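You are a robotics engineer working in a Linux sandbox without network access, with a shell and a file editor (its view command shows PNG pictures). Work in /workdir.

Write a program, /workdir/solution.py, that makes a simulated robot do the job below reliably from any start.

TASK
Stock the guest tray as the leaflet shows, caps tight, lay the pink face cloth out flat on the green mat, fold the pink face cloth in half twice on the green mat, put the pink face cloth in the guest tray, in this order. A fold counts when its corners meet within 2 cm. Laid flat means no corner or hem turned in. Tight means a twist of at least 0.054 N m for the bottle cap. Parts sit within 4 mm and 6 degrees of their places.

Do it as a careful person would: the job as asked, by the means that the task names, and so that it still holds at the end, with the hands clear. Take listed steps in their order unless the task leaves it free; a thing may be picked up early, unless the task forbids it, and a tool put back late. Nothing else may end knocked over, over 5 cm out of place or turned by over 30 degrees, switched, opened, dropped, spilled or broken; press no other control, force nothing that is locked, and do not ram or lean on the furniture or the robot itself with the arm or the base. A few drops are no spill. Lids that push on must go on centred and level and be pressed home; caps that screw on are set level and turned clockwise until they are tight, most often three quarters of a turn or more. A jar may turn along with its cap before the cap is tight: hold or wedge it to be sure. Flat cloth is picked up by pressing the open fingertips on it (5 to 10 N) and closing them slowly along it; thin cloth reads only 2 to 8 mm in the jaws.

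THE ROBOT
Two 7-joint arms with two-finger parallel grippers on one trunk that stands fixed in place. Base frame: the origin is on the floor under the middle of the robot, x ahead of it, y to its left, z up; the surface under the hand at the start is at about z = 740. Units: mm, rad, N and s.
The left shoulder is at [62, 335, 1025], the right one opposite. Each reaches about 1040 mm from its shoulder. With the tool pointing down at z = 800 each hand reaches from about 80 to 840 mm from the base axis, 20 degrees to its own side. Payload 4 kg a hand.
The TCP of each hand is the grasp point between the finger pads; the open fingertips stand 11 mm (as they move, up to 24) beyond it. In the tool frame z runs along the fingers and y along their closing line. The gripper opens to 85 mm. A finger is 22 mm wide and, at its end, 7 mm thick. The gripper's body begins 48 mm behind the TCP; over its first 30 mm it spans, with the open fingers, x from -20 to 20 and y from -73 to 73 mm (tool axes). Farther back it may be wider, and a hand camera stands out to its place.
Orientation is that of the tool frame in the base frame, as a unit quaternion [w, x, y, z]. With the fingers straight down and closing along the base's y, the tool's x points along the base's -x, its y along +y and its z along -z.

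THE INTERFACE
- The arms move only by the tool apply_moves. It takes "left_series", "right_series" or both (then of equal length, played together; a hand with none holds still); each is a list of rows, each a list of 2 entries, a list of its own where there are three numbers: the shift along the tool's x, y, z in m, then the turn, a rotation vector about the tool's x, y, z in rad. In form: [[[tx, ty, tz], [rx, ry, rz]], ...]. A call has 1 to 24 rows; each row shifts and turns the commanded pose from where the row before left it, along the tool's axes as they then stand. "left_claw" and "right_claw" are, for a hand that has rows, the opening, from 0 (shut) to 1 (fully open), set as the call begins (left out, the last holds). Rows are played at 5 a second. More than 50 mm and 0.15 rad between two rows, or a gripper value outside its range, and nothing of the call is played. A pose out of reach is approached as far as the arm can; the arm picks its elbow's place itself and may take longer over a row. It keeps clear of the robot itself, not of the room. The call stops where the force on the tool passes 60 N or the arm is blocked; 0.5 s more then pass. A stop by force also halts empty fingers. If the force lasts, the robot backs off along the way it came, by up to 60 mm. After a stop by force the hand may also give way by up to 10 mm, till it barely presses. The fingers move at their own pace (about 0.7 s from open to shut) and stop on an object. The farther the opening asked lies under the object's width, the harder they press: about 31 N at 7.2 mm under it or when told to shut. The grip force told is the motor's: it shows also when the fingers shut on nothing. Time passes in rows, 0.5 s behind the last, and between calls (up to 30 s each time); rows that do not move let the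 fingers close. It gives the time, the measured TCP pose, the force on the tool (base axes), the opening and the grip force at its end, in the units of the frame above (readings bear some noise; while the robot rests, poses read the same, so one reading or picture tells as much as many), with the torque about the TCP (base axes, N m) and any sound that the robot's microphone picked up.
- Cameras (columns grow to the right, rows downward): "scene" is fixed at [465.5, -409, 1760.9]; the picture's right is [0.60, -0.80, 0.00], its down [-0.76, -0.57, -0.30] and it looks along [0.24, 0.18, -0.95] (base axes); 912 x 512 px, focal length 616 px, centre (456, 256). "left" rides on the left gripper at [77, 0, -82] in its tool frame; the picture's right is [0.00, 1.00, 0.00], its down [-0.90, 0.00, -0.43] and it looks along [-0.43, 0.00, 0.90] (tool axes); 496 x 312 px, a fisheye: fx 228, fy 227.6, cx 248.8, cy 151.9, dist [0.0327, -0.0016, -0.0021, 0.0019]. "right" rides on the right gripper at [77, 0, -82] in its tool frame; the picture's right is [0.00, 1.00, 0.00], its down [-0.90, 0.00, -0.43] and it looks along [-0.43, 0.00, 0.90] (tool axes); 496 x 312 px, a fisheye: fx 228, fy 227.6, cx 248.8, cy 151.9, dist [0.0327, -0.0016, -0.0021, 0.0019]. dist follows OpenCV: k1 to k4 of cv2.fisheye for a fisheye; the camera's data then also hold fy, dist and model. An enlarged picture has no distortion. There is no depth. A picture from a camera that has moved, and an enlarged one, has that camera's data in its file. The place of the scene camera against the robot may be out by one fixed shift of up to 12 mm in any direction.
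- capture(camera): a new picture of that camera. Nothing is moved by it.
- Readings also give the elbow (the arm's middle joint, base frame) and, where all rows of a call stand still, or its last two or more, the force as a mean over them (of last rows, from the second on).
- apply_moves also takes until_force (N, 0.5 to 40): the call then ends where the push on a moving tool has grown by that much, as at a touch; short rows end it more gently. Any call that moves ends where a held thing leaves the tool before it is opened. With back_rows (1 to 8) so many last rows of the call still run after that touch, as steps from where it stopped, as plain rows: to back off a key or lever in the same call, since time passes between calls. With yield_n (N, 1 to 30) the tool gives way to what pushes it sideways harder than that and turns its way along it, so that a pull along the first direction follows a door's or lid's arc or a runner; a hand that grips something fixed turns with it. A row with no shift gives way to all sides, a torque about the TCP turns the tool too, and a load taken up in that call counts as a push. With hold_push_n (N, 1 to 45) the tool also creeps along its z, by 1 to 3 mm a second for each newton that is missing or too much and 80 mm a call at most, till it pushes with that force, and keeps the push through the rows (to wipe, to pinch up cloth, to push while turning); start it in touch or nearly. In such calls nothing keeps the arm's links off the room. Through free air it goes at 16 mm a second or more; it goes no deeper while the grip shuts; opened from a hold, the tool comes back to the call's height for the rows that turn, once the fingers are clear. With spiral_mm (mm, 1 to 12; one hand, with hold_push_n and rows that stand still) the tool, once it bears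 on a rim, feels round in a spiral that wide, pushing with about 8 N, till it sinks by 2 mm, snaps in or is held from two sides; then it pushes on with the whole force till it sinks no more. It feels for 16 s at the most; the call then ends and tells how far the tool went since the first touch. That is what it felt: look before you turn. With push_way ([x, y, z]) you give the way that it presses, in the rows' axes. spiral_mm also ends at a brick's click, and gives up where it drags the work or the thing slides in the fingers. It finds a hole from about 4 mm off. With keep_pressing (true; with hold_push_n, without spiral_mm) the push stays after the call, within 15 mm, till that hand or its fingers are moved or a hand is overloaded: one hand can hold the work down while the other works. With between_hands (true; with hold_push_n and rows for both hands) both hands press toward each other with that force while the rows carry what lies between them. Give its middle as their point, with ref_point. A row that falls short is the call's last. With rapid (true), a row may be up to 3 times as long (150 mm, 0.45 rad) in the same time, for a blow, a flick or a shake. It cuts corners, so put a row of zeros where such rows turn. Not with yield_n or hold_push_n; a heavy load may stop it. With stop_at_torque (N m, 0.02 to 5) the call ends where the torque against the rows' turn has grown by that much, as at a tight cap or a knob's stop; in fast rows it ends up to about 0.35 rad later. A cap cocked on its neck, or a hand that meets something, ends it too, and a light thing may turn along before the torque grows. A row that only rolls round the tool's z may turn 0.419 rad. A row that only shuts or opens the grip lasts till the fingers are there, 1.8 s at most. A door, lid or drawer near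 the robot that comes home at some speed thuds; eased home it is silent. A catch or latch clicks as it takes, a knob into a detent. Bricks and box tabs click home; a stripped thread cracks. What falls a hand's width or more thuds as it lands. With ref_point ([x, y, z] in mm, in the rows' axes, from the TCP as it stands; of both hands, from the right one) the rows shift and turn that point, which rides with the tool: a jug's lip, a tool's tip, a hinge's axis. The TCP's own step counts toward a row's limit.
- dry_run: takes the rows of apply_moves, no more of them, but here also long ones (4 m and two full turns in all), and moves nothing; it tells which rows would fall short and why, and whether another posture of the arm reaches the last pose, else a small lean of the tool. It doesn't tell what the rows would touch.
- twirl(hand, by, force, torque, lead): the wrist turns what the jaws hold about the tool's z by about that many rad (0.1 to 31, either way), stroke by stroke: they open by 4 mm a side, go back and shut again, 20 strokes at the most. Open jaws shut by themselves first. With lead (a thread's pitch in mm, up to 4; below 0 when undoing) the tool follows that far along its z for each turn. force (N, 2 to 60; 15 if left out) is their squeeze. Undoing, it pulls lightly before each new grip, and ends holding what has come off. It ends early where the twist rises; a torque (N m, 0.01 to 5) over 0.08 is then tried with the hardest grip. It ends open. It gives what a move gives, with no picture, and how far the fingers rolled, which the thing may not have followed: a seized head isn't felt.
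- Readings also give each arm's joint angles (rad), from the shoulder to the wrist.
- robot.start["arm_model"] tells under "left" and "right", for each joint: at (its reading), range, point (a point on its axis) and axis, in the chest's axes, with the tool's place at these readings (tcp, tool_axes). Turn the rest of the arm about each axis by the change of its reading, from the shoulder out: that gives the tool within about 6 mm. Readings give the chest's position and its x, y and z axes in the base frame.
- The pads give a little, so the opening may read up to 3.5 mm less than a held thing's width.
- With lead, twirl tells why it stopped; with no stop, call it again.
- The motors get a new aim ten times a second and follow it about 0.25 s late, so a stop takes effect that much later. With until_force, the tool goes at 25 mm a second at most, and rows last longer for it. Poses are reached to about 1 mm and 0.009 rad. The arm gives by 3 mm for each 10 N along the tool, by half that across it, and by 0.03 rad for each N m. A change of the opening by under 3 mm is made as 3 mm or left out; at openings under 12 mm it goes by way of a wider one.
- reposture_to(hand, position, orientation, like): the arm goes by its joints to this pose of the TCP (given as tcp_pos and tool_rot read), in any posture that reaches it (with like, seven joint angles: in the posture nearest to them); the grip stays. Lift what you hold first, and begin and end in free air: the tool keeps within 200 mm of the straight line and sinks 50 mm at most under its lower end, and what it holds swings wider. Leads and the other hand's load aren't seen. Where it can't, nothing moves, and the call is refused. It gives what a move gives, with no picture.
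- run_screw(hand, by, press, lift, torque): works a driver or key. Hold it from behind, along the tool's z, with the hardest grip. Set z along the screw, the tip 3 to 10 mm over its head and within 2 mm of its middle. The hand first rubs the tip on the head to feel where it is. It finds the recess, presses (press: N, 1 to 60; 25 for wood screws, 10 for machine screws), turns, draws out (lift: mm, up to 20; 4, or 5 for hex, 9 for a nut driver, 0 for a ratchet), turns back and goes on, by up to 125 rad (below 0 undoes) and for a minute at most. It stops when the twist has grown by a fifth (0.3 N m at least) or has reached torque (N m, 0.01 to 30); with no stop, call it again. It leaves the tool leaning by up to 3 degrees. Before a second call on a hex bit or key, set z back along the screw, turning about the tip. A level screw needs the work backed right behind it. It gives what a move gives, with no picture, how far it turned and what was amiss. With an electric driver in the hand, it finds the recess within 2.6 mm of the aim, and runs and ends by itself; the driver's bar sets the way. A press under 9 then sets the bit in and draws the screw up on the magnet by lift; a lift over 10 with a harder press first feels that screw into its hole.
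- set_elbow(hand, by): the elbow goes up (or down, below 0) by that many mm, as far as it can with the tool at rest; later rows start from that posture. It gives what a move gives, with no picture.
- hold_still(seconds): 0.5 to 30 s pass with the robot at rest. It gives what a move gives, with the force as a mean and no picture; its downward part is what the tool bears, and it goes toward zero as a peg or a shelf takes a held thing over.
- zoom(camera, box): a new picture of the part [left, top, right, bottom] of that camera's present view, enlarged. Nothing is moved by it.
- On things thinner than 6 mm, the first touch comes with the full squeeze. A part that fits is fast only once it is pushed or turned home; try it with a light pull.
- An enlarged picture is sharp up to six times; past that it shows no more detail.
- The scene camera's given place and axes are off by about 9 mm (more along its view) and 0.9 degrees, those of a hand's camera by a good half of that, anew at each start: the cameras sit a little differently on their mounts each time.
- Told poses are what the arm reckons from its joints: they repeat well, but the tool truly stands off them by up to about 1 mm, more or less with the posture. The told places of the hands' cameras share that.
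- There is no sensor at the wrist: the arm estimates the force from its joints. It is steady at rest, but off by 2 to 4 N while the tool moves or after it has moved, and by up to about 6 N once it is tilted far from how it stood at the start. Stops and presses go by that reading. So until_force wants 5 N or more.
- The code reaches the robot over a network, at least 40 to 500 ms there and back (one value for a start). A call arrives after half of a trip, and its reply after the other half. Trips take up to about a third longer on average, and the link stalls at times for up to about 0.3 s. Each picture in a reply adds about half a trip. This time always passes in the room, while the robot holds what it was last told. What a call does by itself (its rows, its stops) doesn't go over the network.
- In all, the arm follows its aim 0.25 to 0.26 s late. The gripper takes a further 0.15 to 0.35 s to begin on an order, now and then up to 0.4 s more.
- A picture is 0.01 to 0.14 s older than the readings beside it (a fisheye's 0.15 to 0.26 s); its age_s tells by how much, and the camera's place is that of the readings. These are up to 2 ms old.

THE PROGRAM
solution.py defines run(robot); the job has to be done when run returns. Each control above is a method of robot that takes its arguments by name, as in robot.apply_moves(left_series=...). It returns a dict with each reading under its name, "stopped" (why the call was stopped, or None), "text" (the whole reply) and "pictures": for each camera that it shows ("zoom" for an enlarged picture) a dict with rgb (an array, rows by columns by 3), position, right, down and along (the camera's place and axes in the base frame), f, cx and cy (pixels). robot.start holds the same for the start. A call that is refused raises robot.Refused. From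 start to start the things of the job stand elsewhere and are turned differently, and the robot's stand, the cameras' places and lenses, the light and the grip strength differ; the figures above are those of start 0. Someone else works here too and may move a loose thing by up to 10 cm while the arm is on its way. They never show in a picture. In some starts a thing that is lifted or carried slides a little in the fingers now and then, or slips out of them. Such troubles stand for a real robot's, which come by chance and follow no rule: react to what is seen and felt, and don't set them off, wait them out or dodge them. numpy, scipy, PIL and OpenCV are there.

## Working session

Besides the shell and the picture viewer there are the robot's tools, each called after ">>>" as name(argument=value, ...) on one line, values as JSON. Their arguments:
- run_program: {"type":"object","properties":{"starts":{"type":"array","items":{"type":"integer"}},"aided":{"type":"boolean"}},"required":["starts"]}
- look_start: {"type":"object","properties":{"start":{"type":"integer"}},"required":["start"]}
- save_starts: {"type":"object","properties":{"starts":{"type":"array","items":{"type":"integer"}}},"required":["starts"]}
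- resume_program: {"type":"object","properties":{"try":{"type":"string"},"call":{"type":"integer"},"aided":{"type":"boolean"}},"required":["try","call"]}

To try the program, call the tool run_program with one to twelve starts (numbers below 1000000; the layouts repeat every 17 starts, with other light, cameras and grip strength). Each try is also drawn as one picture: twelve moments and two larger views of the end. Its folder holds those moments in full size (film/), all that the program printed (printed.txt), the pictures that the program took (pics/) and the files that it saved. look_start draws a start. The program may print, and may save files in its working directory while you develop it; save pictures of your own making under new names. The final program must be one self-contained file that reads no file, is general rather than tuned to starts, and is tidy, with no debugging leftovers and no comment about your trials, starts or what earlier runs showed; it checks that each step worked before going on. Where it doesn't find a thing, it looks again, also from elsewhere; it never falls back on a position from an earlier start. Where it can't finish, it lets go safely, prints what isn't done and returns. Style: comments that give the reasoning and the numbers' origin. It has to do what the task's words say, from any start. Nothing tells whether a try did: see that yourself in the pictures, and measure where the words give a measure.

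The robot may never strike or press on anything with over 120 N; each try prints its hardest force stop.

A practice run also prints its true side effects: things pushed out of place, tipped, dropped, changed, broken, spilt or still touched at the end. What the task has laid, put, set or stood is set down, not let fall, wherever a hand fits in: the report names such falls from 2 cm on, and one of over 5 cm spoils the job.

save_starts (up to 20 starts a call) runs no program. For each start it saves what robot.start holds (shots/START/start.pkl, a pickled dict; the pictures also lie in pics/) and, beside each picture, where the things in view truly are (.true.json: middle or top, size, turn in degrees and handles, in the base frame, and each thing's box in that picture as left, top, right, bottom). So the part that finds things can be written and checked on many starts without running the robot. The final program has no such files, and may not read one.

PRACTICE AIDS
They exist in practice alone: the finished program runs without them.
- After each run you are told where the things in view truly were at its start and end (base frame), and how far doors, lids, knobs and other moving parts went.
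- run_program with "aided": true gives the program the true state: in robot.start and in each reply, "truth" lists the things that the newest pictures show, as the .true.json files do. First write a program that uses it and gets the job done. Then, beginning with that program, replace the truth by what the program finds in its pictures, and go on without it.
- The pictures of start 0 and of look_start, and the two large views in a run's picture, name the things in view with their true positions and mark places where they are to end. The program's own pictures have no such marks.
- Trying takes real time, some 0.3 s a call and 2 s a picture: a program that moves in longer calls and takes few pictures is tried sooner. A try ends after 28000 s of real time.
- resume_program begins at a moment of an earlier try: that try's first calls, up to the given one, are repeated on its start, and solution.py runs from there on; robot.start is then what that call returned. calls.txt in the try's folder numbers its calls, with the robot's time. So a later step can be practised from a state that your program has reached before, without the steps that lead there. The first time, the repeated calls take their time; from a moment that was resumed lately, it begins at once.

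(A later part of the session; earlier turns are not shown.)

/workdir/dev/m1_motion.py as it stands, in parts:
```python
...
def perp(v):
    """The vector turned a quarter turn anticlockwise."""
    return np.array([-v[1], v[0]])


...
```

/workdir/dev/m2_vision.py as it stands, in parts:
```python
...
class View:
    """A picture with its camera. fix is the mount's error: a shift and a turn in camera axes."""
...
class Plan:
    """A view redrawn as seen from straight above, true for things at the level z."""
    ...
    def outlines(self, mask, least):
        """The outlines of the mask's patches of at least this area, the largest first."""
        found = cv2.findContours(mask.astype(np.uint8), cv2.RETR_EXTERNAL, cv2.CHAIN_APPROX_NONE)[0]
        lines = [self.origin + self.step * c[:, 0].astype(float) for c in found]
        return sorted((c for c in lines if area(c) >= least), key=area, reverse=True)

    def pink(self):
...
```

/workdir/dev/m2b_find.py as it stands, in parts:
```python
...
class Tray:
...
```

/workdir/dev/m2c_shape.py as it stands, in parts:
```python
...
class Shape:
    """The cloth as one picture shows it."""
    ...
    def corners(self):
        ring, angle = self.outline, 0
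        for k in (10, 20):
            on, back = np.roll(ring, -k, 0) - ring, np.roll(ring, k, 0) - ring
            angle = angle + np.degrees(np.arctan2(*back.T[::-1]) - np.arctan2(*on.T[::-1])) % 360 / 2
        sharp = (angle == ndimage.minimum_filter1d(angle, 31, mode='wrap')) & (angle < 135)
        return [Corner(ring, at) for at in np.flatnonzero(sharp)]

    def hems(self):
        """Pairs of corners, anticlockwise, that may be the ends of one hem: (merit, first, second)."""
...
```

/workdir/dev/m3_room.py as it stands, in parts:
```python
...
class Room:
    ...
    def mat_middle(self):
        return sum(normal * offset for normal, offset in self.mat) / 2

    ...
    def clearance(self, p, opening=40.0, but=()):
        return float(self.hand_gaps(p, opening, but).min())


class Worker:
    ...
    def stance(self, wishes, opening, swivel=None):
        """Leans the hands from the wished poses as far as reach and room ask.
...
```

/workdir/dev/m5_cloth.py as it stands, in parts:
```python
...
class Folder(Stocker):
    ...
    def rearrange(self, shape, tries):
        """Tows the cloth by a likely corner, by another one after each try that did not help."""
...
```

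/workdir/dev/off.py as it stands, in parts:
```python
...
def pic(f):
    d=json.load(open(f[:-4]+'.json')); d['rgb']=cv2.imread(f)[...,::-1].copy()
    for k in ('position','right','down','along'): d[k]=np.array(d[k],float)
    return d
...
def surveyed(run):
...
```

View /workdir/runs/061_start1702/film.png

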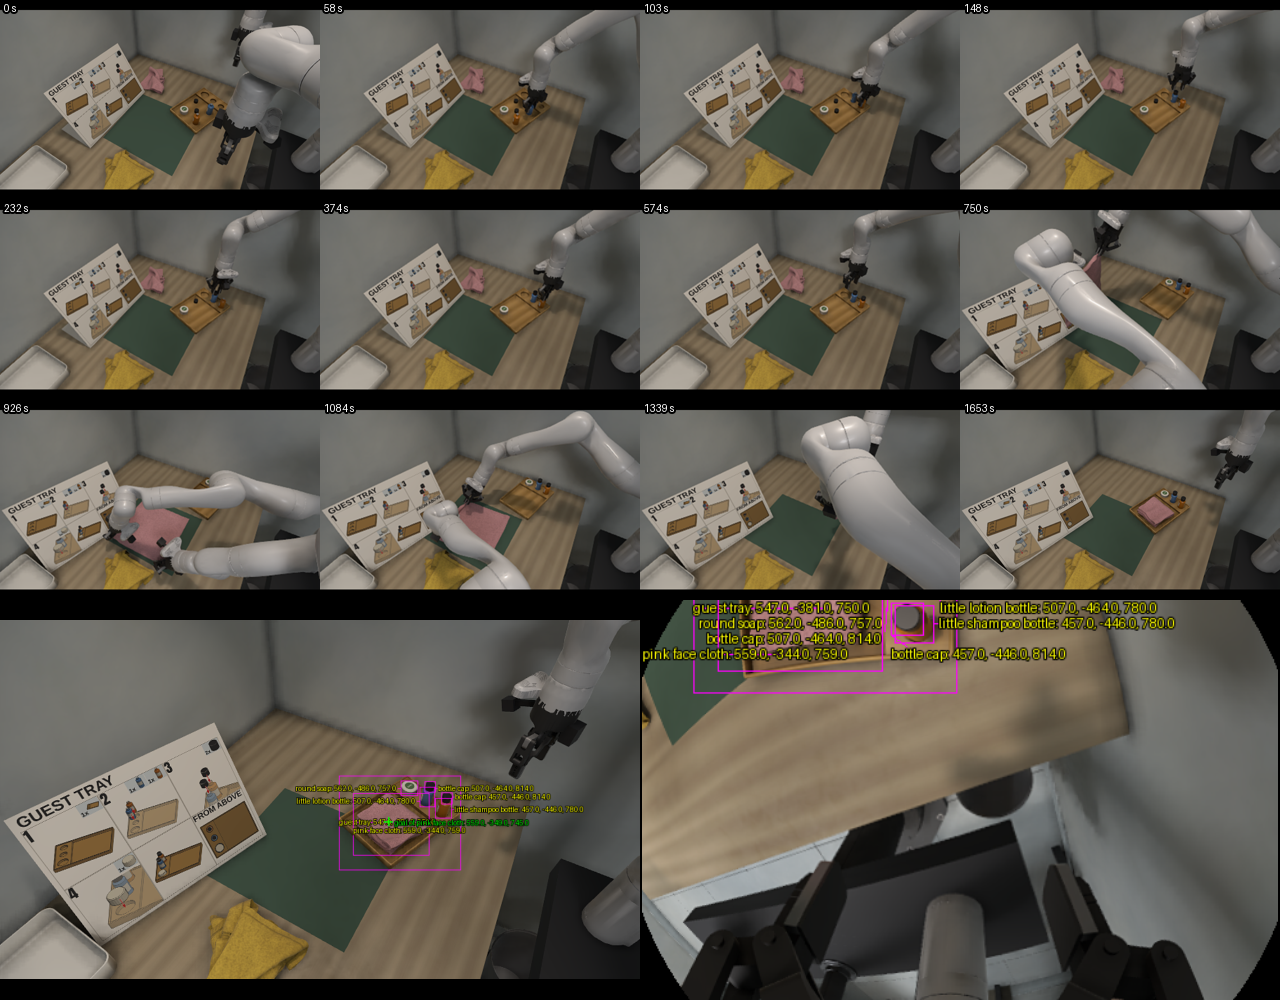

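```bash
cd /workdir/runs/061_start1702 && ls; ls film; cat printed.txt; awk '$0 ~ /[0-9]/' calls.txt | sed -n '1,3p'; grep -n "" calls.txt | awk -F'[ :]' '{print}' | sed -n '365,470p' | cut -c1-150
```

```text
calls.txt
film
film.png
pics
printed.txt
solution.py
00_0s.png
01_58s.png
02_103s.png
03_148s.png
04_232s.png
05_374s.png
06_574s.png
07_750s.png
08_926s.png
09_1084s.png
10_1339s.png
11_1653s.png
Done.
1 1.3 s apply_moves
2 1.6 s capture
3 7.1 s apply_moves
365:365 574.7 s zoom
366:366 577.0 s apply_moves
367:367 577.9 s apply_moves
368:368 578.0 s zoom
369:369 579.9 s apply_moves
370:370 581.7 s apply_moves
371:371 582.8 s apply_moves
372:372 583.9 s apply_moves
373:373 585.0 s apply_moves
374:374 586.9 s apply_moves
375:375 589.6 s apply_moves
376:376 590.7 s apply_moves
377:377 593.8 s apply_moves
378:378 595.0 s apply_moves
379:379 596.7 s apply_moves
380:380 598.2 s apply_moves
381:381 599.1 s apply_moves
382:382 599.2 s zoom
383:383 600.6 s apply_moves
384:384 601.5 s apply_moves
385:385 601.7 s zoom
386:386 603.9 s apply_moves
387:387 604.7 s apply_moves
388:388 604.9 s zoom
389:389 608.1 s apply_moves
390:390 610.4 s apply_moves
391:391 611.8 s apply_moves
392:392 615.1 s apply_moves
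393:393 616.3 s apply_moves
394:394 618.2 s apply_moves
395:395 620.1 s apply_moves
396:396 621.0 s apply_moves
397:397 621.1 s zoom
398:398 622.5 s apply_moves
399:399 625.0 s apply_moves
400:400 625.9 s apply_moves
401:401 626.1 s zoom
402:402 629.0 s apply_moves
403:403 632.8 s apply_moves
404:404 634.1 s apply_moves
405:405 637.0 s apply_moves
406:406 638.9 s set_elbow
407:407 644.2 s apply_moves
408:408 646.0 s apply_moves
409:409 647.5 s apply_moves
410:410 649.0 s apply_moves
411:411 649.9 s apply_moves
412:412 652.3 s apply_moves
413:413 653.2 s apply_moves
414:414 653.4 s zoom
415:415 657.0 s apply_moves
416:416 659.8 s apply_moves
417:417 663.3 s apply_moves
418:418 665.0 s apply_moves
419:419 666.3 s apply_moves
420:420 668.0 s apply_moves
421:421 670.0 s apply_moves
422:422 671.5 s apply_moves
423:423 673.0 s apply_moves
424:424 676.4 s apply_moves
425:425 681.5 s apply_moves
426:426 682.4 s apply_moves
427:427 682.7 s zoom
428:428 685.9 s apply_moves
429:429 688.8 s apply_moves
430:430 692.5 s apply_moves
431:431 695.3 s apply_moves
432:432 696.6 s apply_moves
433:433 698.5 s apply_moves
434:434 700.0 s apply_moves
435:435 705.2 s apply_moves
436:436 706.7 s apply_moves
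437:437 708.8 s apply_moves
438:438 710.2 s apply_moves
439:439 715.3 s apply_moves
440:440 717.2 s apply_moves
441:441 718.6 s apply_moves
442:442 720.1 s apply_moves
443:443 724.3 s apply_moves
444:444 728.0 s apply_moves
445:445 728.8 s apply_moves
446:446 729.0 s zoom
447:447 733.8 s apply_moves
448:448 737.3 s apply_moves
449:449 740.2 s apply_moves
450:450 741.4 s apply_moves
451:451 744.1 s apply_moves
452:452 745.5 s apply_moves
453:453 750.1 s apply_moves
454:454 751.9 s apply_moves
455:455 754.2 s apply_moves
456:456 755.7 s apply_moves
457:457 761.6 s apply_moves
458:458 763.5 s apply_moves
459:459 765.7 s apply_moves
460:460 767.2 s apply_moves
461:461 770.7 s apply_moves
462:462 774.5 s apply_moves
463:463 775.4 s apply_moves
464:464 775.5 s zoom
465:465 780.3 s apply_moves
466:466 784.5 s apply_moves
467:467 787.3 s apply_moves
468:468 788.6 s apply_moves
469:469 790.3 s apply_moves
470:470 791.8 s apply_moves
```

```bash
cd /workdir && python3 - <<'E'
import glob,cv2,numpy as np,os
fs=sorted(glob.glob('runs/061_start1702/pics/*.png'),key=lambda f:int(os.path.basename(f).split('_')[0]))
print(len(fs),[os.path.basename(f) for f in fs[-60:]])
import re
calls=[l.split() for l in open('runs/061_start1702/calls.txt')]
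pc=[c for c in calls if c[3] in('zoom','capture')]
print(len(pc)); 
for i,c in enumerate(pc):
    if float(c[1])>590: print(i+1,c[0],c[1],end=' | ')
E
python3 - <<'E'
import cv2,numpy as np
a=[cv2.imread('/workdir/runs/061_start1702/film/'+f) for f in ('06_574s.png','07_750s.png','08_926s.png','11_1653s.png')]
print(a[0].shape)
cv2.imwrite('/tmp/a.png',np.vstack([np.hstack(a[:2]),np.hstack(a[2:])]))
E
```

```text
125 ['372_zoom.png', '375_zoom.png', '378_zoom.png', '381_zoom.png', '395_zoom.png', '398_zoom.png', '401_zoom.png', '404_zoom.png', '407_zoom.png', '411_zoom.png', '414_zoom.png', '428_zoom.png', '431_zoom.png', '435_zoom.png', '444_zoom.png', '448_zoom.png', '462_zoom.png', '476_zoom.png', '496_zoom.png', '515_zoom.png', '534_zoom.png', '553_zoom.png', '572_zoom.png', '593_zoom.png', '612_zoom.png', '631_zoom.png', '650_zoom.png', '654_right.png', '662_zoom.png', '666_right.png', '682_zoom.png', '685_right.png', '699_zoom.png', '702_zoom.png', '712_zoom.png', '716_right.png', '737_zoom.png', '741_zoom.png', '744_zoom.png', '754_zoom.png', '758_zoom.png', '761_zoom.png', '775_zoom.png', '794_zoom.png', '797_zoom.png', '809_zoom.png', '829_zoom.png', '847_zoom.png', '852_right.png', '860_zoom.png', '864_right.png', '879_zoom.png', '882_right.png', '897_zoom.png', '900_zoom.png', '909_zoom.png', '912_right.png', '933_zoom.png', '937_zoom.png', '940_zoom.png']
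122
74 382 599.2 | 75 385 601.7 | 76 388 604.9 | 77 397 621.1 | 78 401 626.1 | 79 414 653.4 | 80 427 682.7 | 81 446 729.0 | 82 464 775.5 | 83 482 820.2 | 84 500 867.0 | 85 518 911.7 | 86 538 961.3 | 87 556 1007.7 | 88 574 1052.6 | 89 592 1098.4 | 90 596 1106.9 | 91 604 1125.0 | 92 608 1133.3 | 93 623 1162.5 | 94 626 1165.9 | 95 640 1189.5 | 96 643 1193.7 | 97 652 1210.1 | 98 656 1216.2 | 99 677 1251.9 | 100 681 1255.7 | 101 684 1258.3 | 102 693 1274.9 | 103 697 1279.3 | 104 700 1282.4 | 105 714 1319.2 | 106 732 1363.5 | 107 735 1367.0 | 108 747 1392.6 | 109 766 1438.7 | 110 784 1483.2 | 111 788 1491.6 | 112 796 1509.6 | 113 800 1518.0 | 114 815 1551.1 | 115 818 1554.7 | 116 832 1577.9 | 117 835 1582.1 | 118 844 1597.7 | 119 847 1603.0 | 120 868 1640.1 | 121 872 1643.9 | 122 875 1648.9 | (400, 640, 3)
```

View /tmp/a.png

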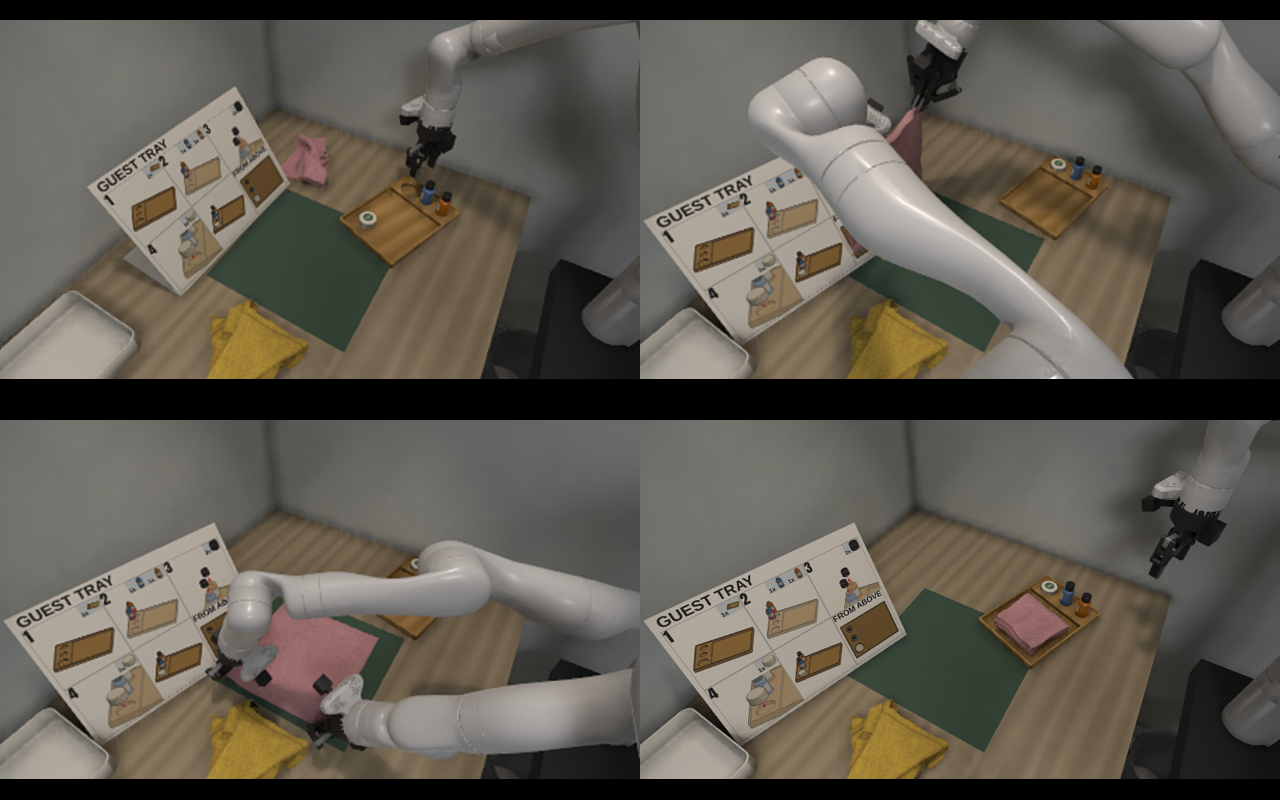

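```bash
cd /workdir && python3 - <<'E'
import glob,cv2,numpy as np,os
names=['435','444','448','462','476','496','515','534','553','572','593','612','631','650','662','682','699','741','754','775']
ims=[];size=380
for n in names:
    f=glob.glob(f'runs/061_start1702/pics/{n}_*.png')[0]; im=cv2.imread(f)
    k=size/max(im.shape[:2]); im=cv2.resize(im,None,fx=k,fy=k); c=np.zeros((size,size,3),np.uint8); c[:im.shape[0],:im.shape[1]]=im
    cv2.putText(c,n,(3,14),0,.5,(0,255,255),1); ims.append(c)
cv2.imwrite('/tmp/a.png',np.vstack([np.hstack(ims[i:i+5]) for i in range(0,20,5)]))
E
```

```text
(no output)
```

View /tmp/a.png

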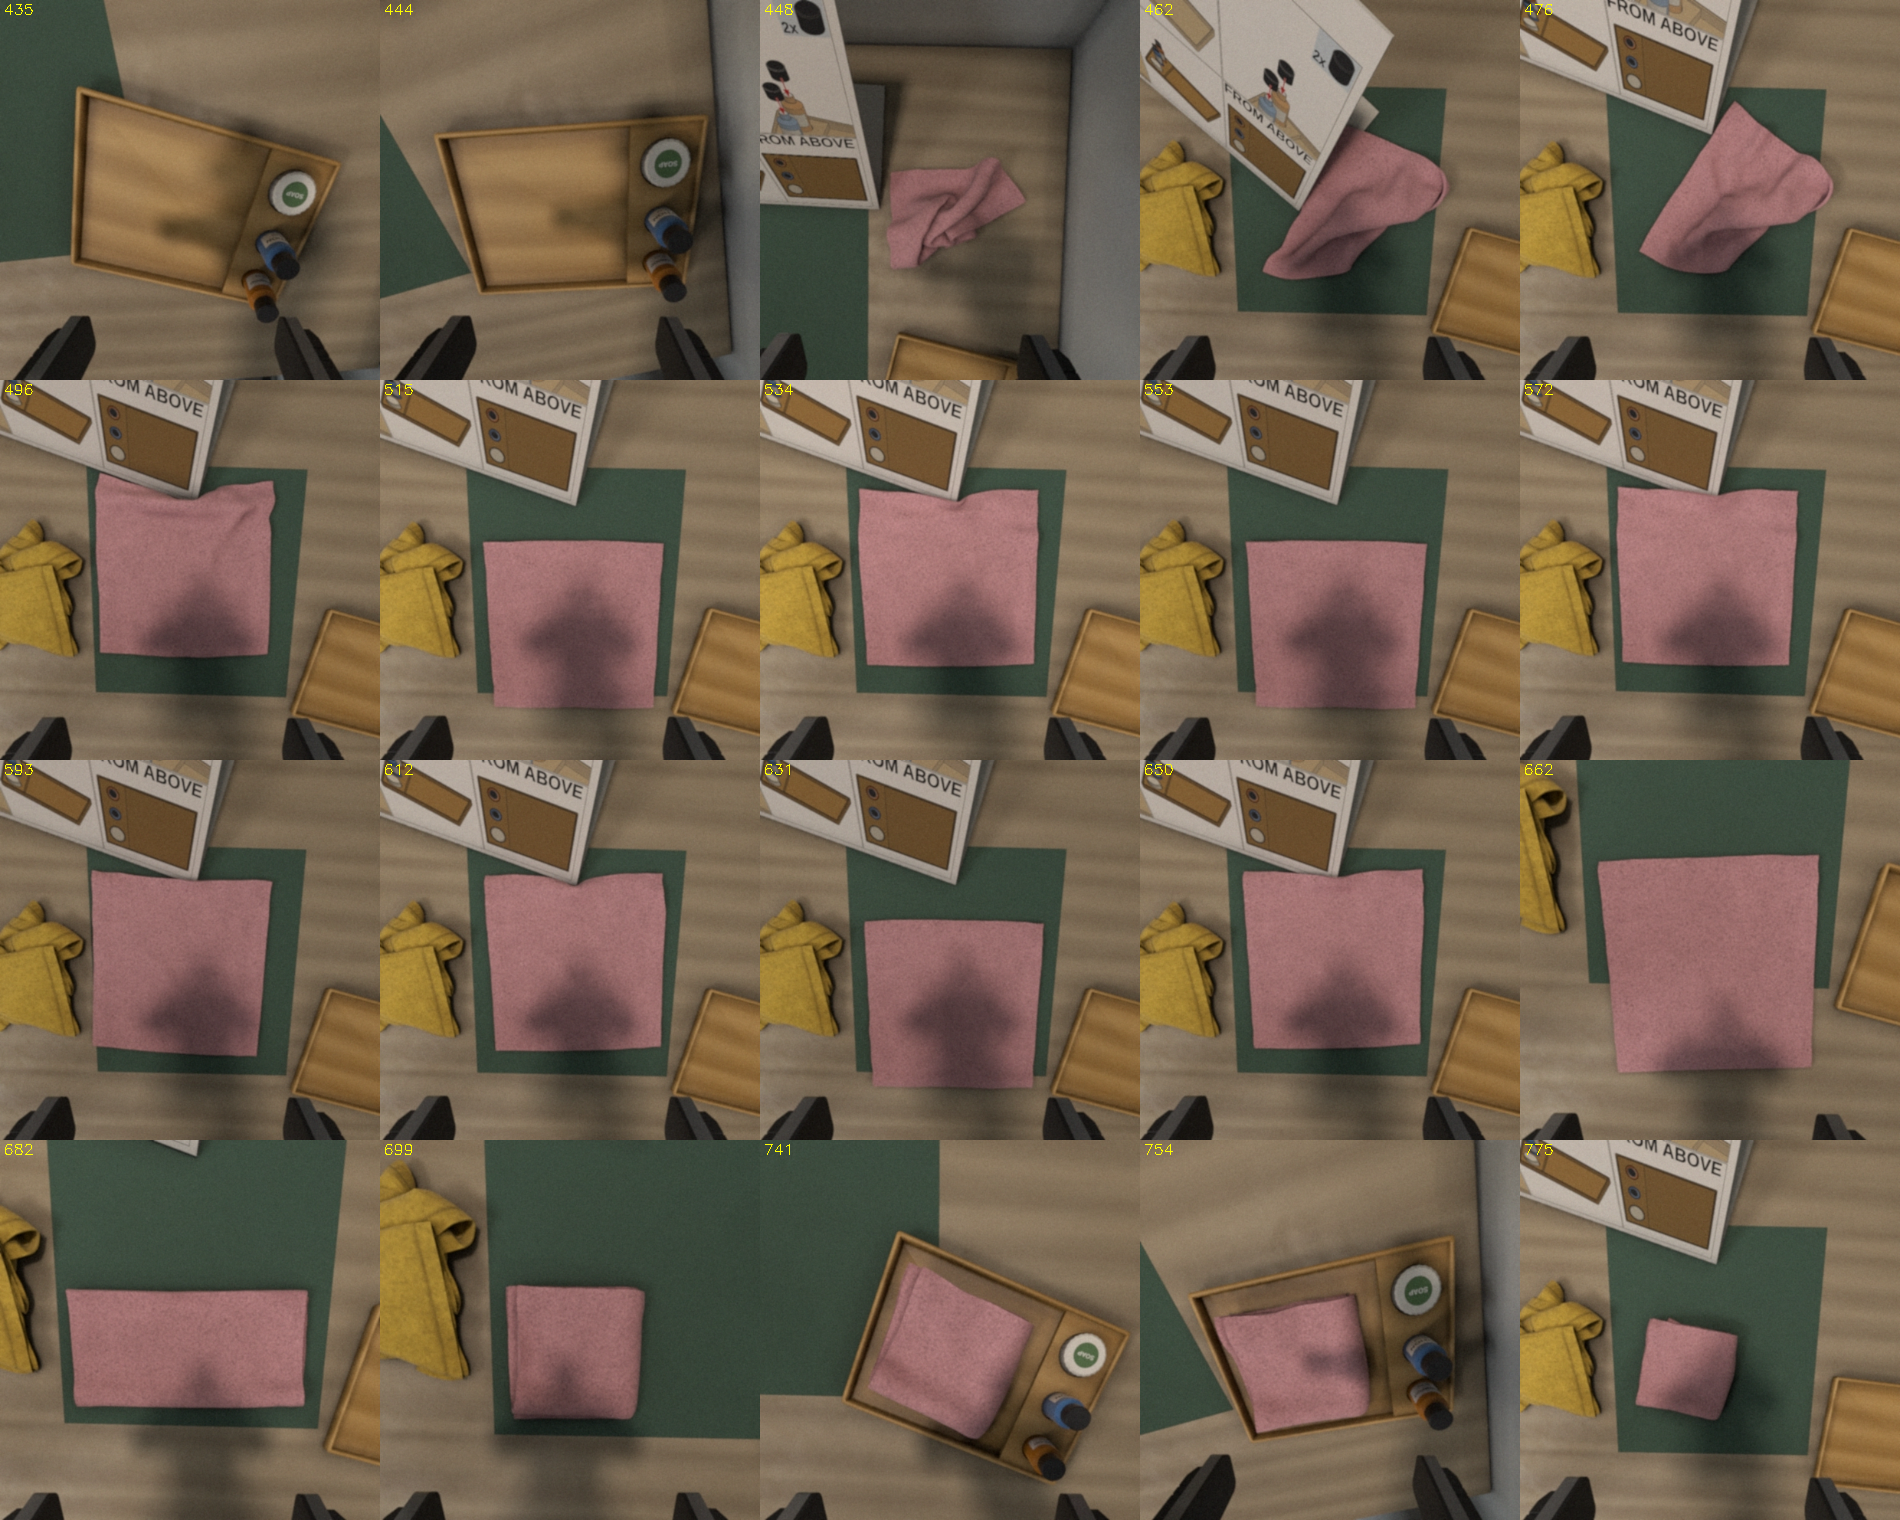

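```bash
cd /workdir && cat dev/m2c_shape.py && sed -n '/def overview/,$p' dev/m4_stock.py
```

```text
# ---------------------------------------------------------------- the cloth in pictures

def fit_line(points, toward):
    """A point on the line through the points, and its direction, which runs about this way."""
    middle = points.mean(0)
    along = np.linalg.svd(points - middle, full_matrices=False)[2][0]
    return middle, along * np.sign(along @ toward)


def crossing(first, second):
    (p, u), (q, v) = first, second
    return p + u * ((q - p) @ perp(v)) / (u @ perp(v) + 1e-9)


class Corner:
    """A sharp point of the outline, and how likely it is one of the cloth's own corners."""

    def __init__(self, outline, at):
        self.at = at
        sides = [outline[(at + sign * np.arange(5, 50)) % len(outline)] for sign in (1, -1)]
        lines = [fit_line(side[:25], side[24] - side[0]) for side in sides]
        bend = max(np.std(side @ perp(fit_line(side, side[-1] - side[0])[1])) for side in sides)
        self.angle = (heading(lines[1][1]) - heading(lines[0][1])) % 360
        self.inward = heading(lines[0][1]) + self.angle / 2
        blunt = dist(crossing(*lines), outline[at])
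        self.xy = crossing(*lines) if blunt < 6 else outline[at]
        # An own corner is square and sharp, between straight hems; where folds meet it is round.
        flaws = ((self.angle - 92) / 30, max(blunt - 2.5, 0) / 1.8, max(bend - 0.5, 0) / 1.2)
        self.merit = max(float(np.exp(-np.sum(np.square(flaws)))), 0.02)

    def spot(self, inside):
        """Where to pinch: this far inside both hems."""
        return self.xy + way(self.inward) * inside * min(1 / np.sin(np.radians(self.angle / 2)), 2.0)


class Shape:
    """The cloth as one picture shows it."""

    def __init__(self, plan, outline):
        self.plan, self.outline, self.area = plan, evened(outline), area(outline)
        moments = cv2.moments(outline.astype(np.float32))
        self.middle = np.array([moments['m10'], moments['m01']]) / moments['m00']

    def thickest(self):
        """The point that lies deepest within the outline; the middle of a bent heap may be bare."""
        spots = self.middle + np.stack(np.meshgrid(*[np.arange(-80.0, 81, 8)] * 2), -1).reshape(-1, 2)
        ring = self.outline.astype(np.float32)
        return max(spots, key=lambda spot: cv2.pointPolygonTest(ring, tuple(spot), True))

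    def corners(self):
        ring, angle = self.outline, 0
        for k in (10, 20):
            on, back = np.roll(ring, -k, 0) - ring, np.roll(ring, k, 0) - ring
            angle = angle + np.degrees(np.arctan2(*back.T[::-1]) - np.arctan2(*on.T[::-1])) % 360 / 2
        sharp = (angle == ndimage.minimum_filter1d(angle, 31, mode='wrap')) & (angle < 135)
        return [Corner(ring, at) for at in np.flatnonzero(sharp)]

    def hems(self):
        """Pairs of corners, anticlockwise, that may be the ends of one hem: (merit, first, second)."""
        corners, count, found = self.corners(), len(self.outline), []
        for first in corners:
            for second in corners:
                length, span = (second.at - first.at) % count, dist(first.xy, second.xy)
                if 130 < span < 2 * HALF + 12:
                    # A hem that waves up and down looks short; one that is hidden in part, long.
                    miss = (length - 2 * HALF) / (45 if length < 2 * HALF else 70)
                    between = sum(1 - 0.6 * c.angle / 135 for c in corners if 0 < (c.at - first.at) % count < length)
                    fit = max(np.exp(-miss ** 2 - between), 0.1 * span / (2 * HALF))
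                    found.append((first.merit * second.merit * fit, first, second))
        return sorted(found, key=lambda hem: -hem[0])

    def box(self, ahead):
        """The four-sided figure that fits best: near right, far right, far left and near left."""
        turn = cv2.minAreaRect(self.outline.astype(np.float32))[2]
        turn, lines = ahead + wrap(turn - ahead, 90), []
        for normal in way(turn + np.array([180, 270, 0, 90])).T:
            out, along = self.outline @ normal, self.outline @ perp(normal)
            side = self.outline[(out > out.max() - 35) & (along > along.min() + 20) & (along < along.max() - 20)]
            for slack in (12, 5, 3):
                line = fit_line(side, perp(normal))
                miss = np.abs((side - line[0]) @ perp(line[1]))
                side = side[miss <= max(slack, np.median(miss))]
            lines.append(line)
        return np.array([crossing(lines[i], lines[(i + 1) % 4]) for i in range(4)])

    def dents(self, box):
        """How far the outline strays from the box, at its worst."""
        edges = np.vstack(np.linspace(box, np.roll(box, -1, 0), 60))
        apart = np.linalg.norm(edges[:, None] - self.outline[::2], axis=2)
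        return float(max(apart.min(0).max(), apart.min(1).max()))


def side_lengths(box):
    """Those of the right, far, left and near side."""
    return np.linalg.norm(np.roll(box, -1, 0) - box, axis=1)
    def overview(self, turn=0.0, height=180.0):
        """Brings the tray and its loose parts up to date, and returns the view."""
        room = self.room
        for _ in range(5):
            old = room.tray
            view = self.over_tray(arm_heading('right', old.middle) + turn, height, height - 10)
            if not self.place_tray(view):
                turn = wrap(turn + 50, 200)
                self.over_tray(arm_heading('right', old.middle) + turn, 300)
                tray, score = find_tray(self.eyes.capture('right'), old.middle)
                if score > 0.45:
                    room.tray = Tray(tray.middle, old.yaw + wrap(tray.yaw - old.yaw, 180))
            elif dist(old.middle, room.tray.middle) < 25:
                break
        else:
            raise Trouble('the tray is no longer to be seen')
        tray = room.tray
        room.standing = [(tray.well(kind), PARTS[kind][0] / 2, CAP_ON + 17 if kind in self.capped
                          else FLOOR + PARTS[kind][1]) for kind in self.seated]
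        for kind, (width, tall, _) in PARTS.items():
            self.loose[kind] = []
            for xy in [] if kind in self.seated else find_parts(view, kind, tray.middle, height - 10):
                foot = FLOOR if tray.outside(xy) < 0 else TABLE
                xy = view.lifted(xy, FLOOR + tall, foot + tall)
                if all(dist(xy, other) > radius + 8 for other, radius, _ in room.standing):
                    self.loose[kind].append((xy, foot))
                    room.standing.append((xy, width / 2, foot + tall))
        log({k: [tray.local(p).round().tolist() for p, _ in v] for k, v in self.loose.items() if v})  #DEV
        return view

    def locate(self, kind):
        """A loose part of this kind, sought from ever higher and from other sides."""
        for turn, height in ((0, 180), (90, 200), (-90, 270), (45, 330)):
            self.overview(turn, height)
            if self.loose[kind]:
                return self.loose[kind][0]
        return None

    # ---- moving the tray

    def nearest_stand(self, fits):
        """Of the poses that fit and that the tray can slide to, the nearest to its first one, or None."""
        room, now = self.room, self.room.tray
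        heap = room.heap[::5] if room.heap is not None else np.zeros((1, 2))
        pile = min(20.0, now.outside(heap).min())
        wall = min(6.0, room.wall[1] - (now.corners() @ room.wall[0]).max())
        brink = min(12.0, room.brink[1] - (now.corners() @ room.brink[0]).max())

        def free(tray):
            corners = tray.corners()
            return ((corners @ room.wall[0]).max() <= room.wall[1] - wall + 0.5
                    and (corners @ room.brink[0]).max() <= room.brink[1] - brink + 0.5
                    and tray.outside(heap).min() >= pile - 0.5)

        shifts = np.arange(-240.0, 241, 10)
        moves = np.array([(x, y, turn) for x in shifts for y in shifts for turn in range(-48, 49, 8)])
        home = self.tray_home or now
        away = (np.linalg.norm(now.middle + moves[:, :2] - home.middle, axis=1)
                + 1.5 * np.abs(wrap(now.yaw + moves[:, 2] - home.yaw)))
        for x, y, turn in moves[np.argsort(away)]:
            way_there = [Tray(now.middle + share * np.array([x, y]), now.yaw + share * turn)
                         for share in (1.0, 0.7, 0.35)]
            if free(way_there[0]) and fits(way_there[0]) and all(map(free, way_there[1:])):
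                return way_there[0]
        return None

    def fits_stocking(self, tray, spare=0.0):
        """The wrist must turn right round over both bottles; the camera stands out by 106."""
        normal, offset = self.room.wall
        wells = [tray.well(kind) for kind in WELLS]
        return (all(offset - xy @ normal > 118 + spare for xy in wells[:2])
                and offset - wells[2] @ normal > 80 + spare
                and all(295 + spare < dist(xy, SHOULDER['right'][:2]) < 680 for xy in wells))

    def fits_folding(self, tray, spare=0.0):
        """The tray must keep off the flat cloth, and its bottles off the hands that fold it."""
        bed = self.room.bed
        frame = spin(heading(self.room.mat[0][0]))
        nearest = (self.room.hems - bed) @ frame[:, 0] - 2 * HALF

        def off_cloth(points):
            off = (points - bed) @ frame
            return np.linalg.norm(off - np.clip(off, (nearest, -HALF), HALF), axis=1).min()

        corners = tray.corners()
        rim = np.vstack(np.linspace(corners, np.roll(corners, 1, 0), 14))
        return (off_cloth(rim) > 22 + spare
                and off_cloth(np.array([tray.well(kind) for kind in BOTTLES])) > 85 + spare)

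    def make_room(self, fits):
        """Slides the tray as little as will make it fit."""
        for _ in range(3):
            if fits(self.room.tray):
                return
            goal = self.nearest_stand(lambda tray: fits(tray, 8.0))
            if goal is None:
                break
            self.tray_home = self.tray_home or self.room.tray
            self.slide_tray(goal)
        if not fits(self.room.tray, -12.0):
            raise Trouble('the tray could not be moved out of the way')

    def slide_tray(self, goal):
        """Pinches the rim where the hand has most room and draws the tray along."""
        arms, room, tray = self.arms, self.room, self.room.tray
        turn = wrap(goal.yaw - tray.yaw)
        log('slide', goal.middle - tray.middle, turn)  #DEV
        spots = [((x, side * (TRAY_HALF[1] - 2.5)), 0) for x in range(-30, 101, 13) for side in (-1, 1)]
        spots += [((TRAY_HALF[0] - 2.5, y), 90) for y in range(-60, 61, 15)]
        parts = [place for place, _, _ in room.standing]
        best = (-np.inf, None, None)
        for spot, along in spots:
            for yaw in self.yaws('right', tray.at(spot), tray.yaw + along):
                first, last = pose(tray.at(spot), FLOOR + 4, yaw), pose(goal.at(spot), FLOOR + 4, yaw + turn)
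                if reachable('right', first) and reachable('right', last):
                    free = min(room.clearance(first, 24.0), room.clearance(last, 24.0, parts), 14.0)
                    # Drawn along a line through its middle, the tray twists least in the fingers.
                    lever = abs(perp(unit(goal.middle - tray.middle)) @ (first[:2] - tray.middle))
                    best = max(best, (free - 0.03 * lever, first, last), key=lambda b: b[0])
        _, first, last = best
        if first is None:
            raise Trouble('there is no room to take hold of the tray')
        self.travel('right', shifted(first, z=30), opening=24)
        touched = arms.go('right', first, 25, until_force=8)
        if not touched:
            arms.stay(['right'], opening=0)
            if 2 < arms.width('right') < 10:        # the rim is 5 thick
                arms.go('right', last, 50)
            arms.stay(['right'], opening=24)
        arms.go('right', shifted(arms.aim['right'], z=self.OVER - FLOOR), 150)
        shift = dist(arms.aim['right'][:2], last[:2])
        room.tray = goal if shift < 5 else tray
        self.overview()

    def restore_tray(self):
        """Slides the tray back if it was moved, as far as the folded cloth leaves room."""
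        for _ in range(2):
            home, tray = self.tray_home or self.room.tray, self.room.tray
            shift, turn = home.middle - 4 * self.room.wall[0] - tray.middle, wrap(home.yaw - tray.yaw)
            stands = [Tray(tray.middle + share * shift, tray.yaw + share * turn) for share in np.linspace(1, 0, 11)]
            goal = next((stand for stand in stands if stand.outside(self.room.heap).min() > 35), tray)
            if dist(goal.middle, tray.middle) < 20 and abs(goal.yaw - tray.yaw) < 10:
                return
            self.slide_tray(goal)

    # ---- the parts

    def hover(self, xy, top, yaw, opening):
        """A close picture of the spot between the open fingers, from just over it."""
        self.travel('right', pose(xy - 25 * way(yaw), max(top + 25, CAP_ON + 25), yaw), opening=opening)
        self.arms.stay(['right'])
        return self.eyes.close_up('right', xy, 38.0, top)

    def sight(self, kind, xy, foot, yaw):
        width, tall, _ = PARTS[kind]
        view = self.hover(xy, foot + tall, yaw, width + 15)
        found = [p for p in find_parts(view, kind, xy, 34.0, foot + tall) if dist(p, xy) < 12]
        log(' sight', kind, found[0] - xy if found else None)  #DEV
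        return found[0] if found else None

    def finger_room(self, p, opening):
        """The gap between the fingertips' corners and the tray's rim or its block of wells."""
        corners = [(x, side * (opening / 2 + y)) for x in (-11, 11) for y in (0, 7) for side in (-1, 1)]
        points, tray = p[:2] + np.array(corners) @ spin(p[3]).T, self.room.tray
        if p[2] > RIM + 2:
            return 50.0
        if tray.outside(p[:2]) > 0:
            return tray.outside(points).min()
        return min(-5 - tray.outside(points).max(), tray.local(points)[:, 0].min() + 55)

    def grip_yaw(self, kind, xy, foot, goal):
        """A yaw with room both to take the part and to put it down unturned."""
        room, opening = self.room, PARTS[kind][0] + 15

        def merit(yaw):
            first, last = pose(xy, foot + GRIP_AT[kind], yaw), pose(goal, goal[2] + GRIP_AT[kind], yaw)
            if not (reachable('right', first) and reachable('right', last)):
                return -1000.0
            free = min(room.clearance(first, opening, [xy]), self.finger_room(first, opening),
                       room.clearance(last, opening - 6, [xy, goal[:2]]), 6.0)
            across = abs(wrap(yaw - room.tray.yaw - 90, 180))   # across the row of wells is best
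            return free - 0.02 * across - 0.002 * abs(yaw - arm_heading('right', xy))

        return max(self.yaws('right', xy, room.tray.yaw + 90, 15.0), key=merit)

    def take(self, kind, xy, foot, yaw):
        """Looks once more, then grips the part. Returns the hand's pose, or None."""
        arms, width = self.arms, PARTS[kind][0]
        xy = self.sight(kind, xy, foot, yaw)
        if xy is None:
            return None
        grip = pose(xy, foot + GRIP_AT[kind], yaw)
        level = foot + PARTS[kind][1] + 8
        arms.go('right', [pose(xy, arms.aim['right'][2] - 5, yaw), pose(xy, level, yaw)], 150)
        if not arms.go('right', grip, 25, until_force=8):
            self.settle('right', grip)
            arms.stay(['right'], opening=0)
            if self.holds(kind):
                return grip
        self.leave(width + 15)
        return None

    def holds(self, kind):
        return -4 < self.arms.width('right') - PARTS[kind][0] < 2

    def leave(self, opening):
        arms = self.arms
        arms.stay(['right'], opening=opening)
        arms.go('right', shifted(arms.aim['right'], z=max(CAP_ON + 30 - arms.aim['right'][2], 10)), 150)

    def carry(self, kind, first, last, rise):
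        """Takes a part to this far over its place, as low as the way allows: it may slip."""
        room, radius, but = self.room, PARTS[kind][0] / 2, [first[:2], last[:2]]
        rim = 0 if room.tray.outside(first[:2]) < 0 else RIM + 6 + GRIP_AT[kind]
        lowest = max(last[2] + rise, first[2] + 15, rim)
        for z in lowest + np.array([0, 6, 16, 30, 50, 80]):
            path = [shifted(p, z=z - p[2]) for p in (first, last)]
            line = np.linspace(*path, 25)
            load = room.gaps(line[:, :3] + (0, 0, radius - GRIP_AT[kind] - 6), np.full(25, radius), but)
            if load.min() > 1 and min(room.clearance(p, 2 * radius, but) for p in line) > 2:
                break
        over = shifted(last, z=rise)
        if self.arms.go('right', path + [over], 130):
            return False
        self.settle('right', over)
        return self.holds(kind)

    def lower(self, goal):
        """Lowers the part till it bears; feels for the way in if that is too early."""
        arms = self.arms
        arms.go('right', shifted(goal, z=-2.5), 10, until_force=6)
        if arms.measured('right')[2] > goal[2] + 3:
            arms.stay(['right'], 3, hold_push_n=8, spiral_mm=3)
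        log(' lowered', arms.measured('right') - goal)  #DEV
        return arms.measured('right')[2] < goal[2] + 3

    def put_back(self, kind, first):
        """Stands a part down again where it was taken."""
        arms = self.arms
        arms.go('right', shifted(arms.aim['right'], z=10), 60)
        if self.holds(kind) and self.carry(kind, arms.aim['right'].copy(), first, 15):
            arms.go('right', shifted(first, z=-2.5), 12, until_force=6)
        self.leave(PARTS[kind][0] + 15)

    def in_well(self, kind):
        well = self.room.tray.well(kind)
        for yaw in self.yaws('right', well, self.room.tray.yaw + 90, 90.0)[:2]:
            xy = self.sight(kind, well, FLOOR, yaw)
            if xy is not None and dist(xy, well) < 5:
                return xy
        return None

    def seat(self, kind):
        """Stands a bottle or the soap in its well."""
        room = self.room
        for _ in range(5):
            found = self.locate(kind)
            self.make_room(self.fits_stocking)
            if not found:
                break
            xy, foot = self.loose[kind][0] if self.loose[kind] else found
            well = room.tray.well(kind)
            if dist(xy, well) > 5:
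                yaw = self.grip_yaw(kind, xy, foot, at_level(well, FLOOR))
                well = find_well(self.hover(well, BLOCK, yaw, PARTS[kind][0] + 15), well, WELLS[kind][1], 6.0)
                first = None if well is None else self.take(kind, xy, foot, yaw)
                if first is None:
                    continue
                last = pose(well, FLOOR + GRIP_AT[kind], yaw)
                if not (self.carry(kind, first, last, 14) and self.lower(last)):
                    self.put_back(kind, first)
                    continue
                self.leave(PARTS[kind][0] + 8)
            if self.in_well(kind) is not None:
                self.seated.add(kind)
                return
        raise Trouble(f'the {kind} is not in its well')

    def square_soap(self):
        """Turns the soap in its well till its word runs along the tray, as it did when it came."""
        arms, tray, (width, tall, _) = self.arms, self.room.tray, PARTS['soap']
        well, opening, level = tray.well('soap'), width + 8, FLOOR + 14     # the open tips stay over the rim
        yaw = max(self.yaws('right', well, tray.yaw + 90),
                  key=lambda y: min(self.room.clearance(pose(well, level, y), opening, [well]), 6.0))
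        for _ in range(8):
            view = self.hover(well, FLOOR + tall, yaw, opening)
            found = find_parts(view, 'soap', well, 34.0)
            off = wrap(find_lettering(view, found[0]) - tray.yaw, 180) if found else 0.0
            log(' soap off', off)  #DEV
            if abs(off) < 3:
                return
            grip = pose(found[0], level, yaw + np.clip(off, -15, 15))       # the bottle beside it leaves this much room
            arms.go('right', [shifted(grip, z=arms.aim['right'][2] - 5 - level), shifted(grip, z=18)], 150)
            if not arms.go('right', grip, 25, until_force=8):
                self.settle('right', grip)
                arms.stay(['right'], opening=0)
                arms.go('right', pose(grip, level, yaw))
            self.leave(opening)
        print('The soap is in its well, but its word may lie askew.')

    def cap(self, kind):
        """Sets a cap on the bottle and screws it tight."""
        for _ in range(4):
            found = self.locate('cap')
            self.make_room(self.fits_stocking)
            if not found:
                break
            xy, foot = self.loose['cap'][0] if self.loose['cap'] else found
            well = self.room.tray.well(kind)
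            yaw = self.grip_yaw('cap', xy, foot, at_level(well, CAP_ON))
            neck = self.sight(kind, well, FLOOR, yaw)
            first = None if neck is None else self.take('cap', xy, foot, yaw)
            if first is None:
                continue
            last = pose(neck, CAP_ON + GRIP_AT['cap'], yaw)
            if not (self.carry('cap', first, last, 12) and self.lower(last)):
                self.put_back('cap', first)
                continue
            self.arms.stay(['right'], opening=CAP_OPENING)
            self.capped.add(kind)
            if self.tighten(kind, neck):
                return
            # A cap that did not go down has not caught the thread: it comes off for a new try.
            self.capped.discard(kind)
            held = self.take('cap', neck, CAP_ON, yaw)
            if held is not None:
                self.put_back('cap', first)
        raise Trouble(f'the cap of the {kind} is not on tight')

    def look_round(self, kind, xy):
        """Winds the wrist back over a capped bottle, looking from four sides.

        Returns the cap's place, the height of its top and the label's heading (or None), if it sees a cap.
        """
        arms, ahead = self.arms, arm_heading('right', xy)
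        arms.go('right', [shifted(arms.aim['right'], z=20), pose(xy, CAP_ON + 28, arms.aim['right'][3])], 120)
        views = []
        for turn in (-130, -40, 50, 140):
            arms.go('right', pose(xy, CAP_ON + 28, ahead + turn), opening=CAP_OPENING)
            arms.stay(['right'])
            views.append(self.eyes.close_up('right', xy, 42.0, FLOOR + 50))
        level = CAP_ON + 15
        seen = [(view, find_circle(view, xy, level, PARTS['cap'][2], 7.0)) for view in views]
        seen = [(view, spot) for view, spot in seen if spot is not None]
        if len(seen) < 3:       # from two sides, a bottle's shoulder may pass for a cap
            return None
        cap = least_squares(lambda c: np.concatenate([view.lifted(spot, level, c[2]) - c[:2] for view, spot in seen]),
                            [*xy, level], loss='soft_l1', f_scale=0.3).x
        # The bottle's axis as each view has it cancels most of what is left of the camera's error.
        label = find_label([(view, view.lifted(spot, level, CAP_ON + 13)) for view, spot in seen], kind)
        log(' inspect', len(seen), cap - (*xy, 0), label, [(t['yaw'], t['centre'][2], t['tilt']) for k, v in TRUTH.items() if 'bottle' in k for t in v if dist(t['centre'][:2], xy) < 9])  #DEV
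        return cap[:2], cap[2], label

    def inspect(self, kind, xy):
        """What look_round tells; if the cap is not there, the tray may have been moved and is sought anew."""
        state = self.look_round(kind, xy)
        if state is None:
            self.overview()
            self.make_room(self.fits_stocking)
            well = self.room.tray.well(kind)
            self.travel('right', pose(well, self.OVER, arm_heading('right', well)), CAP_OPENING)
            state = self.look_round(kind, well)
        return state

    def wring(self, xy, top):
        """Twists a cap by its top, under the shut fingertips. Tells whether the torque asked was felt.

        Unlike a grip, this can press with 25 N, which hold the bottle against 0.2 N m. The stop is
        set to over twice the 0.054 asked, since the reading rises by up to 0.05 in free air.
        """
        arms, stop = self.arms, None
        over = pose(xy, top + 8, arms.aim['right'][3])
        arms.stay(['right'], opening=0)
        arms.go('right', over, 80)
        self.settle('right', over)
        if arms.go('right', shifted(over, z=-13), 20, until_force=8):
            arms.stay(['right'], 5, hold_push_n=25, keep_pressing=True)
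            stop = arms.screw('right', 45.0, 25, step=2.5, stop_at_torque=0.12)
        log(' wring', stop, arms.aim['right'] - over)  #DEV
        return stop is not None and 'torque' in stop

    def tighten(self, kind, xy):
        """Screws the cap down and proves it tight. Tells whether it caught the thread.

        A press holds the bottle, whose foot takes some 0.008 N m for each newton. The tight cap then
        turns the bottle on till its label faces as in the leaflet.
        """
        arms, stroke = self.arms, 275.0     # what the wrist can turn in one go
        state, sunk, tight = self.inspect(kind, xy), False, False
        rest = state and state[1]
        for count in range(8):
            if state is None or (count == 3 and not sunk):
                break
            xy, top, label = state
            owed = 0 if label is None else (label - self.room.tray.yaw + 90) % 360
            if tight and not 3.5 < owed < 355:
                break
            grip = pose(xy, CAP_ON + 5.5 + top - rest, arms.aim['right'][3])
            arms.go('right', grip, 80)
            self.settle('right', grip)
            arms.stay(['right'], opening=0)
            # The cap slides through the fingers at about 0.7 times the grip force.
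            press = 5.0 if tight else float(np.clip(0.58 * arms.now['right_grip_force'], 11, 16))
            arms.stay(['right'], 4, hold_push_n=press, keep_pressing=True)
            arms.screw('right', min(owed - 1, stroke) if tight else stroke, press)
            arms.stay(['right'], opening=CAP_OPENING)
            state = self.inspect(kind, xy)
            sunk = sunk or (state is not None and state[1] < rest - 1.8)
            # While the thread runs, a stroke takes the cap down by 2.3.
            if sunk and not tight and state is not None and state[1] > top - 1.2:
                tight = self.wring(*state[:2])
                state = self.inspect(kind, state[0])
        if sunk and not tight:
            raise Trouble(f'the cap of the {kind} is on, but not known to be tight')
        return sunk

    def stock(self):
        for kind in BOTTLES:
            if kind not in self.seated:
                self.seat(kind)
        for kind in BOTTLES:
            if kind not in self.capped:
                self.cap(kind)
        self.seat('soap')
        self.square_soap()
        self.done.add('stock')

    def check_stock(self):
        """Makes sure that the capped bottles and the soap still stand in their wells."""
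        amiss, tray = set(WELLS), self.room.tray
        # The caps' tops are clearest with the camera over the wells' end.
        yaws = sorted(self.yaws('right', tray.middle, tray.yaw, 45.0), key=lambda y: abs(wrap(y - tray.yaw - 180)))
        for yaw in yaws[:4]:
            view = self.overview(yaw - arm_heading('right', tray.middle))
            for kind in WELLS:
                well = self.room.tray.well(kind)
                top, level = ('cap', CAP_ON + 15) if kind in BOTTLES else (kind, None)
                if any(dist(xy, well) < 5 for xy in find_parts(view, top, well, 30.0, level)):
                    amiss.discard(kind)
            log('amiss', amiss)  #DEV
            if not amiss:
                return
        self.done.discard('stock')
        if amiss != {'soap'}:
            raise Trouble(f'the {" and the ".join(sorted(amiss))} left its well')
        self.seated.discard('soap')
        self.seat('soap')
        self.square_soap()
        self.done.add('stock')
```

```bash
cd /workdir && cat > /tmp/t1.py <<'E'
exec(open('/workdir/dev/off.py').read())
w=surveyed('061_start1702'); r=w.room
print('leaflet',r.leaflet,'bed',r.bed,'mat',r.mat_middle())
n,o,e=r.leaflet; print('end',n*o-perp(n)*e)
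v=View(pic('runs/061_start1702/pics/448_zoom.png'),w.eyes.fix['right'])
plan=Plan(v,r.heap.mean(0),260,744); sh=Shape(plan,plan.outlines(plan.pink(),2500)[0])
print(sh.middle,[(np.round(c.xy),round(c.merit,2)) for c in sh.corners()],[(round(h[0],2),np.round(h[1].xy),np.round(h[2].xy)) for h in sh.hems()[:3]])
w.room.tray=Tray((430,-430),85)
def pinch(poses,*a):
    w.arms.aim=dict(poses); print('pinch',np.round(poses['right'])); return True
def follow(ws):
    prev=w.arms.aim['right']
    for x in ws:
        p,l=w.stance(x,10.0); print(np.round(p['right']),round(l),[round(r.clearance(q,10)) for q in np.linspace(prev,p['right'],8)]); prev=p['right']
w.pinch=pinch; w.follow=follow; w.let_go=lambda *a:None
w.rearrange(sh,0)
E
python3 /tmp/t1.py
```

```text
fix [78.0, -67.0, 68.0, 1.0, -1.0, -0.0] 19 0.11
tray [545.3, -384.1] 68.84 0.98 []
leaflet (array([ 0.99965732, -0.02617695]), np.float64(871.5732931258556), np.float64(327.10611871359515)) bed [ 690.07822182 -163.13470799] mat [ 693.13012213 -166.08189386]
end [ 862.71198677 -349.80915666]
[ 866.53587661 -452.64210188] [(array([ 880., -583.]), 0.89), (array([ 951., -531.]), 0.26), (array([ 922., -366.]), 0.95), (array([ 769., -367.]), 0.53), (array([ 823., -503.]), 0.02)] [(np.float64(0.36), array([ 880., -583.]), array([ 922., -366.])), (np.float64(0.27), array([ 769., -367.]), array([ 880., -583.])), (0.07, array([ 922., -366.]), array([ 880., -583.]))]
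tow right [904.5, -385.2] False
pinch [ 912. -378.  749.   43.   30.   28.]
[ 912. -378.  785.   43.   26.    9.] 0 [20, 18, 17, 15, 12, 10, 10, 10]
[ 802. -291.  810.   43.    6.    0.] 0 [10, 0, 3, 13, 29, 44, 60, 72]
[ 730. -162.  800.   43.    0.    0.] 0 [72, 79, 86, 94, 94, 93, 92, 91]
[639. -79. 780.  43.   0.   0.] 0 [91, 88, 85, 82, 80, 77, 74, 71]
[618. -64. 755.  43.   0.   0.] 0 [71, 67, 64, 60, 57, 53, 50, 46]
```

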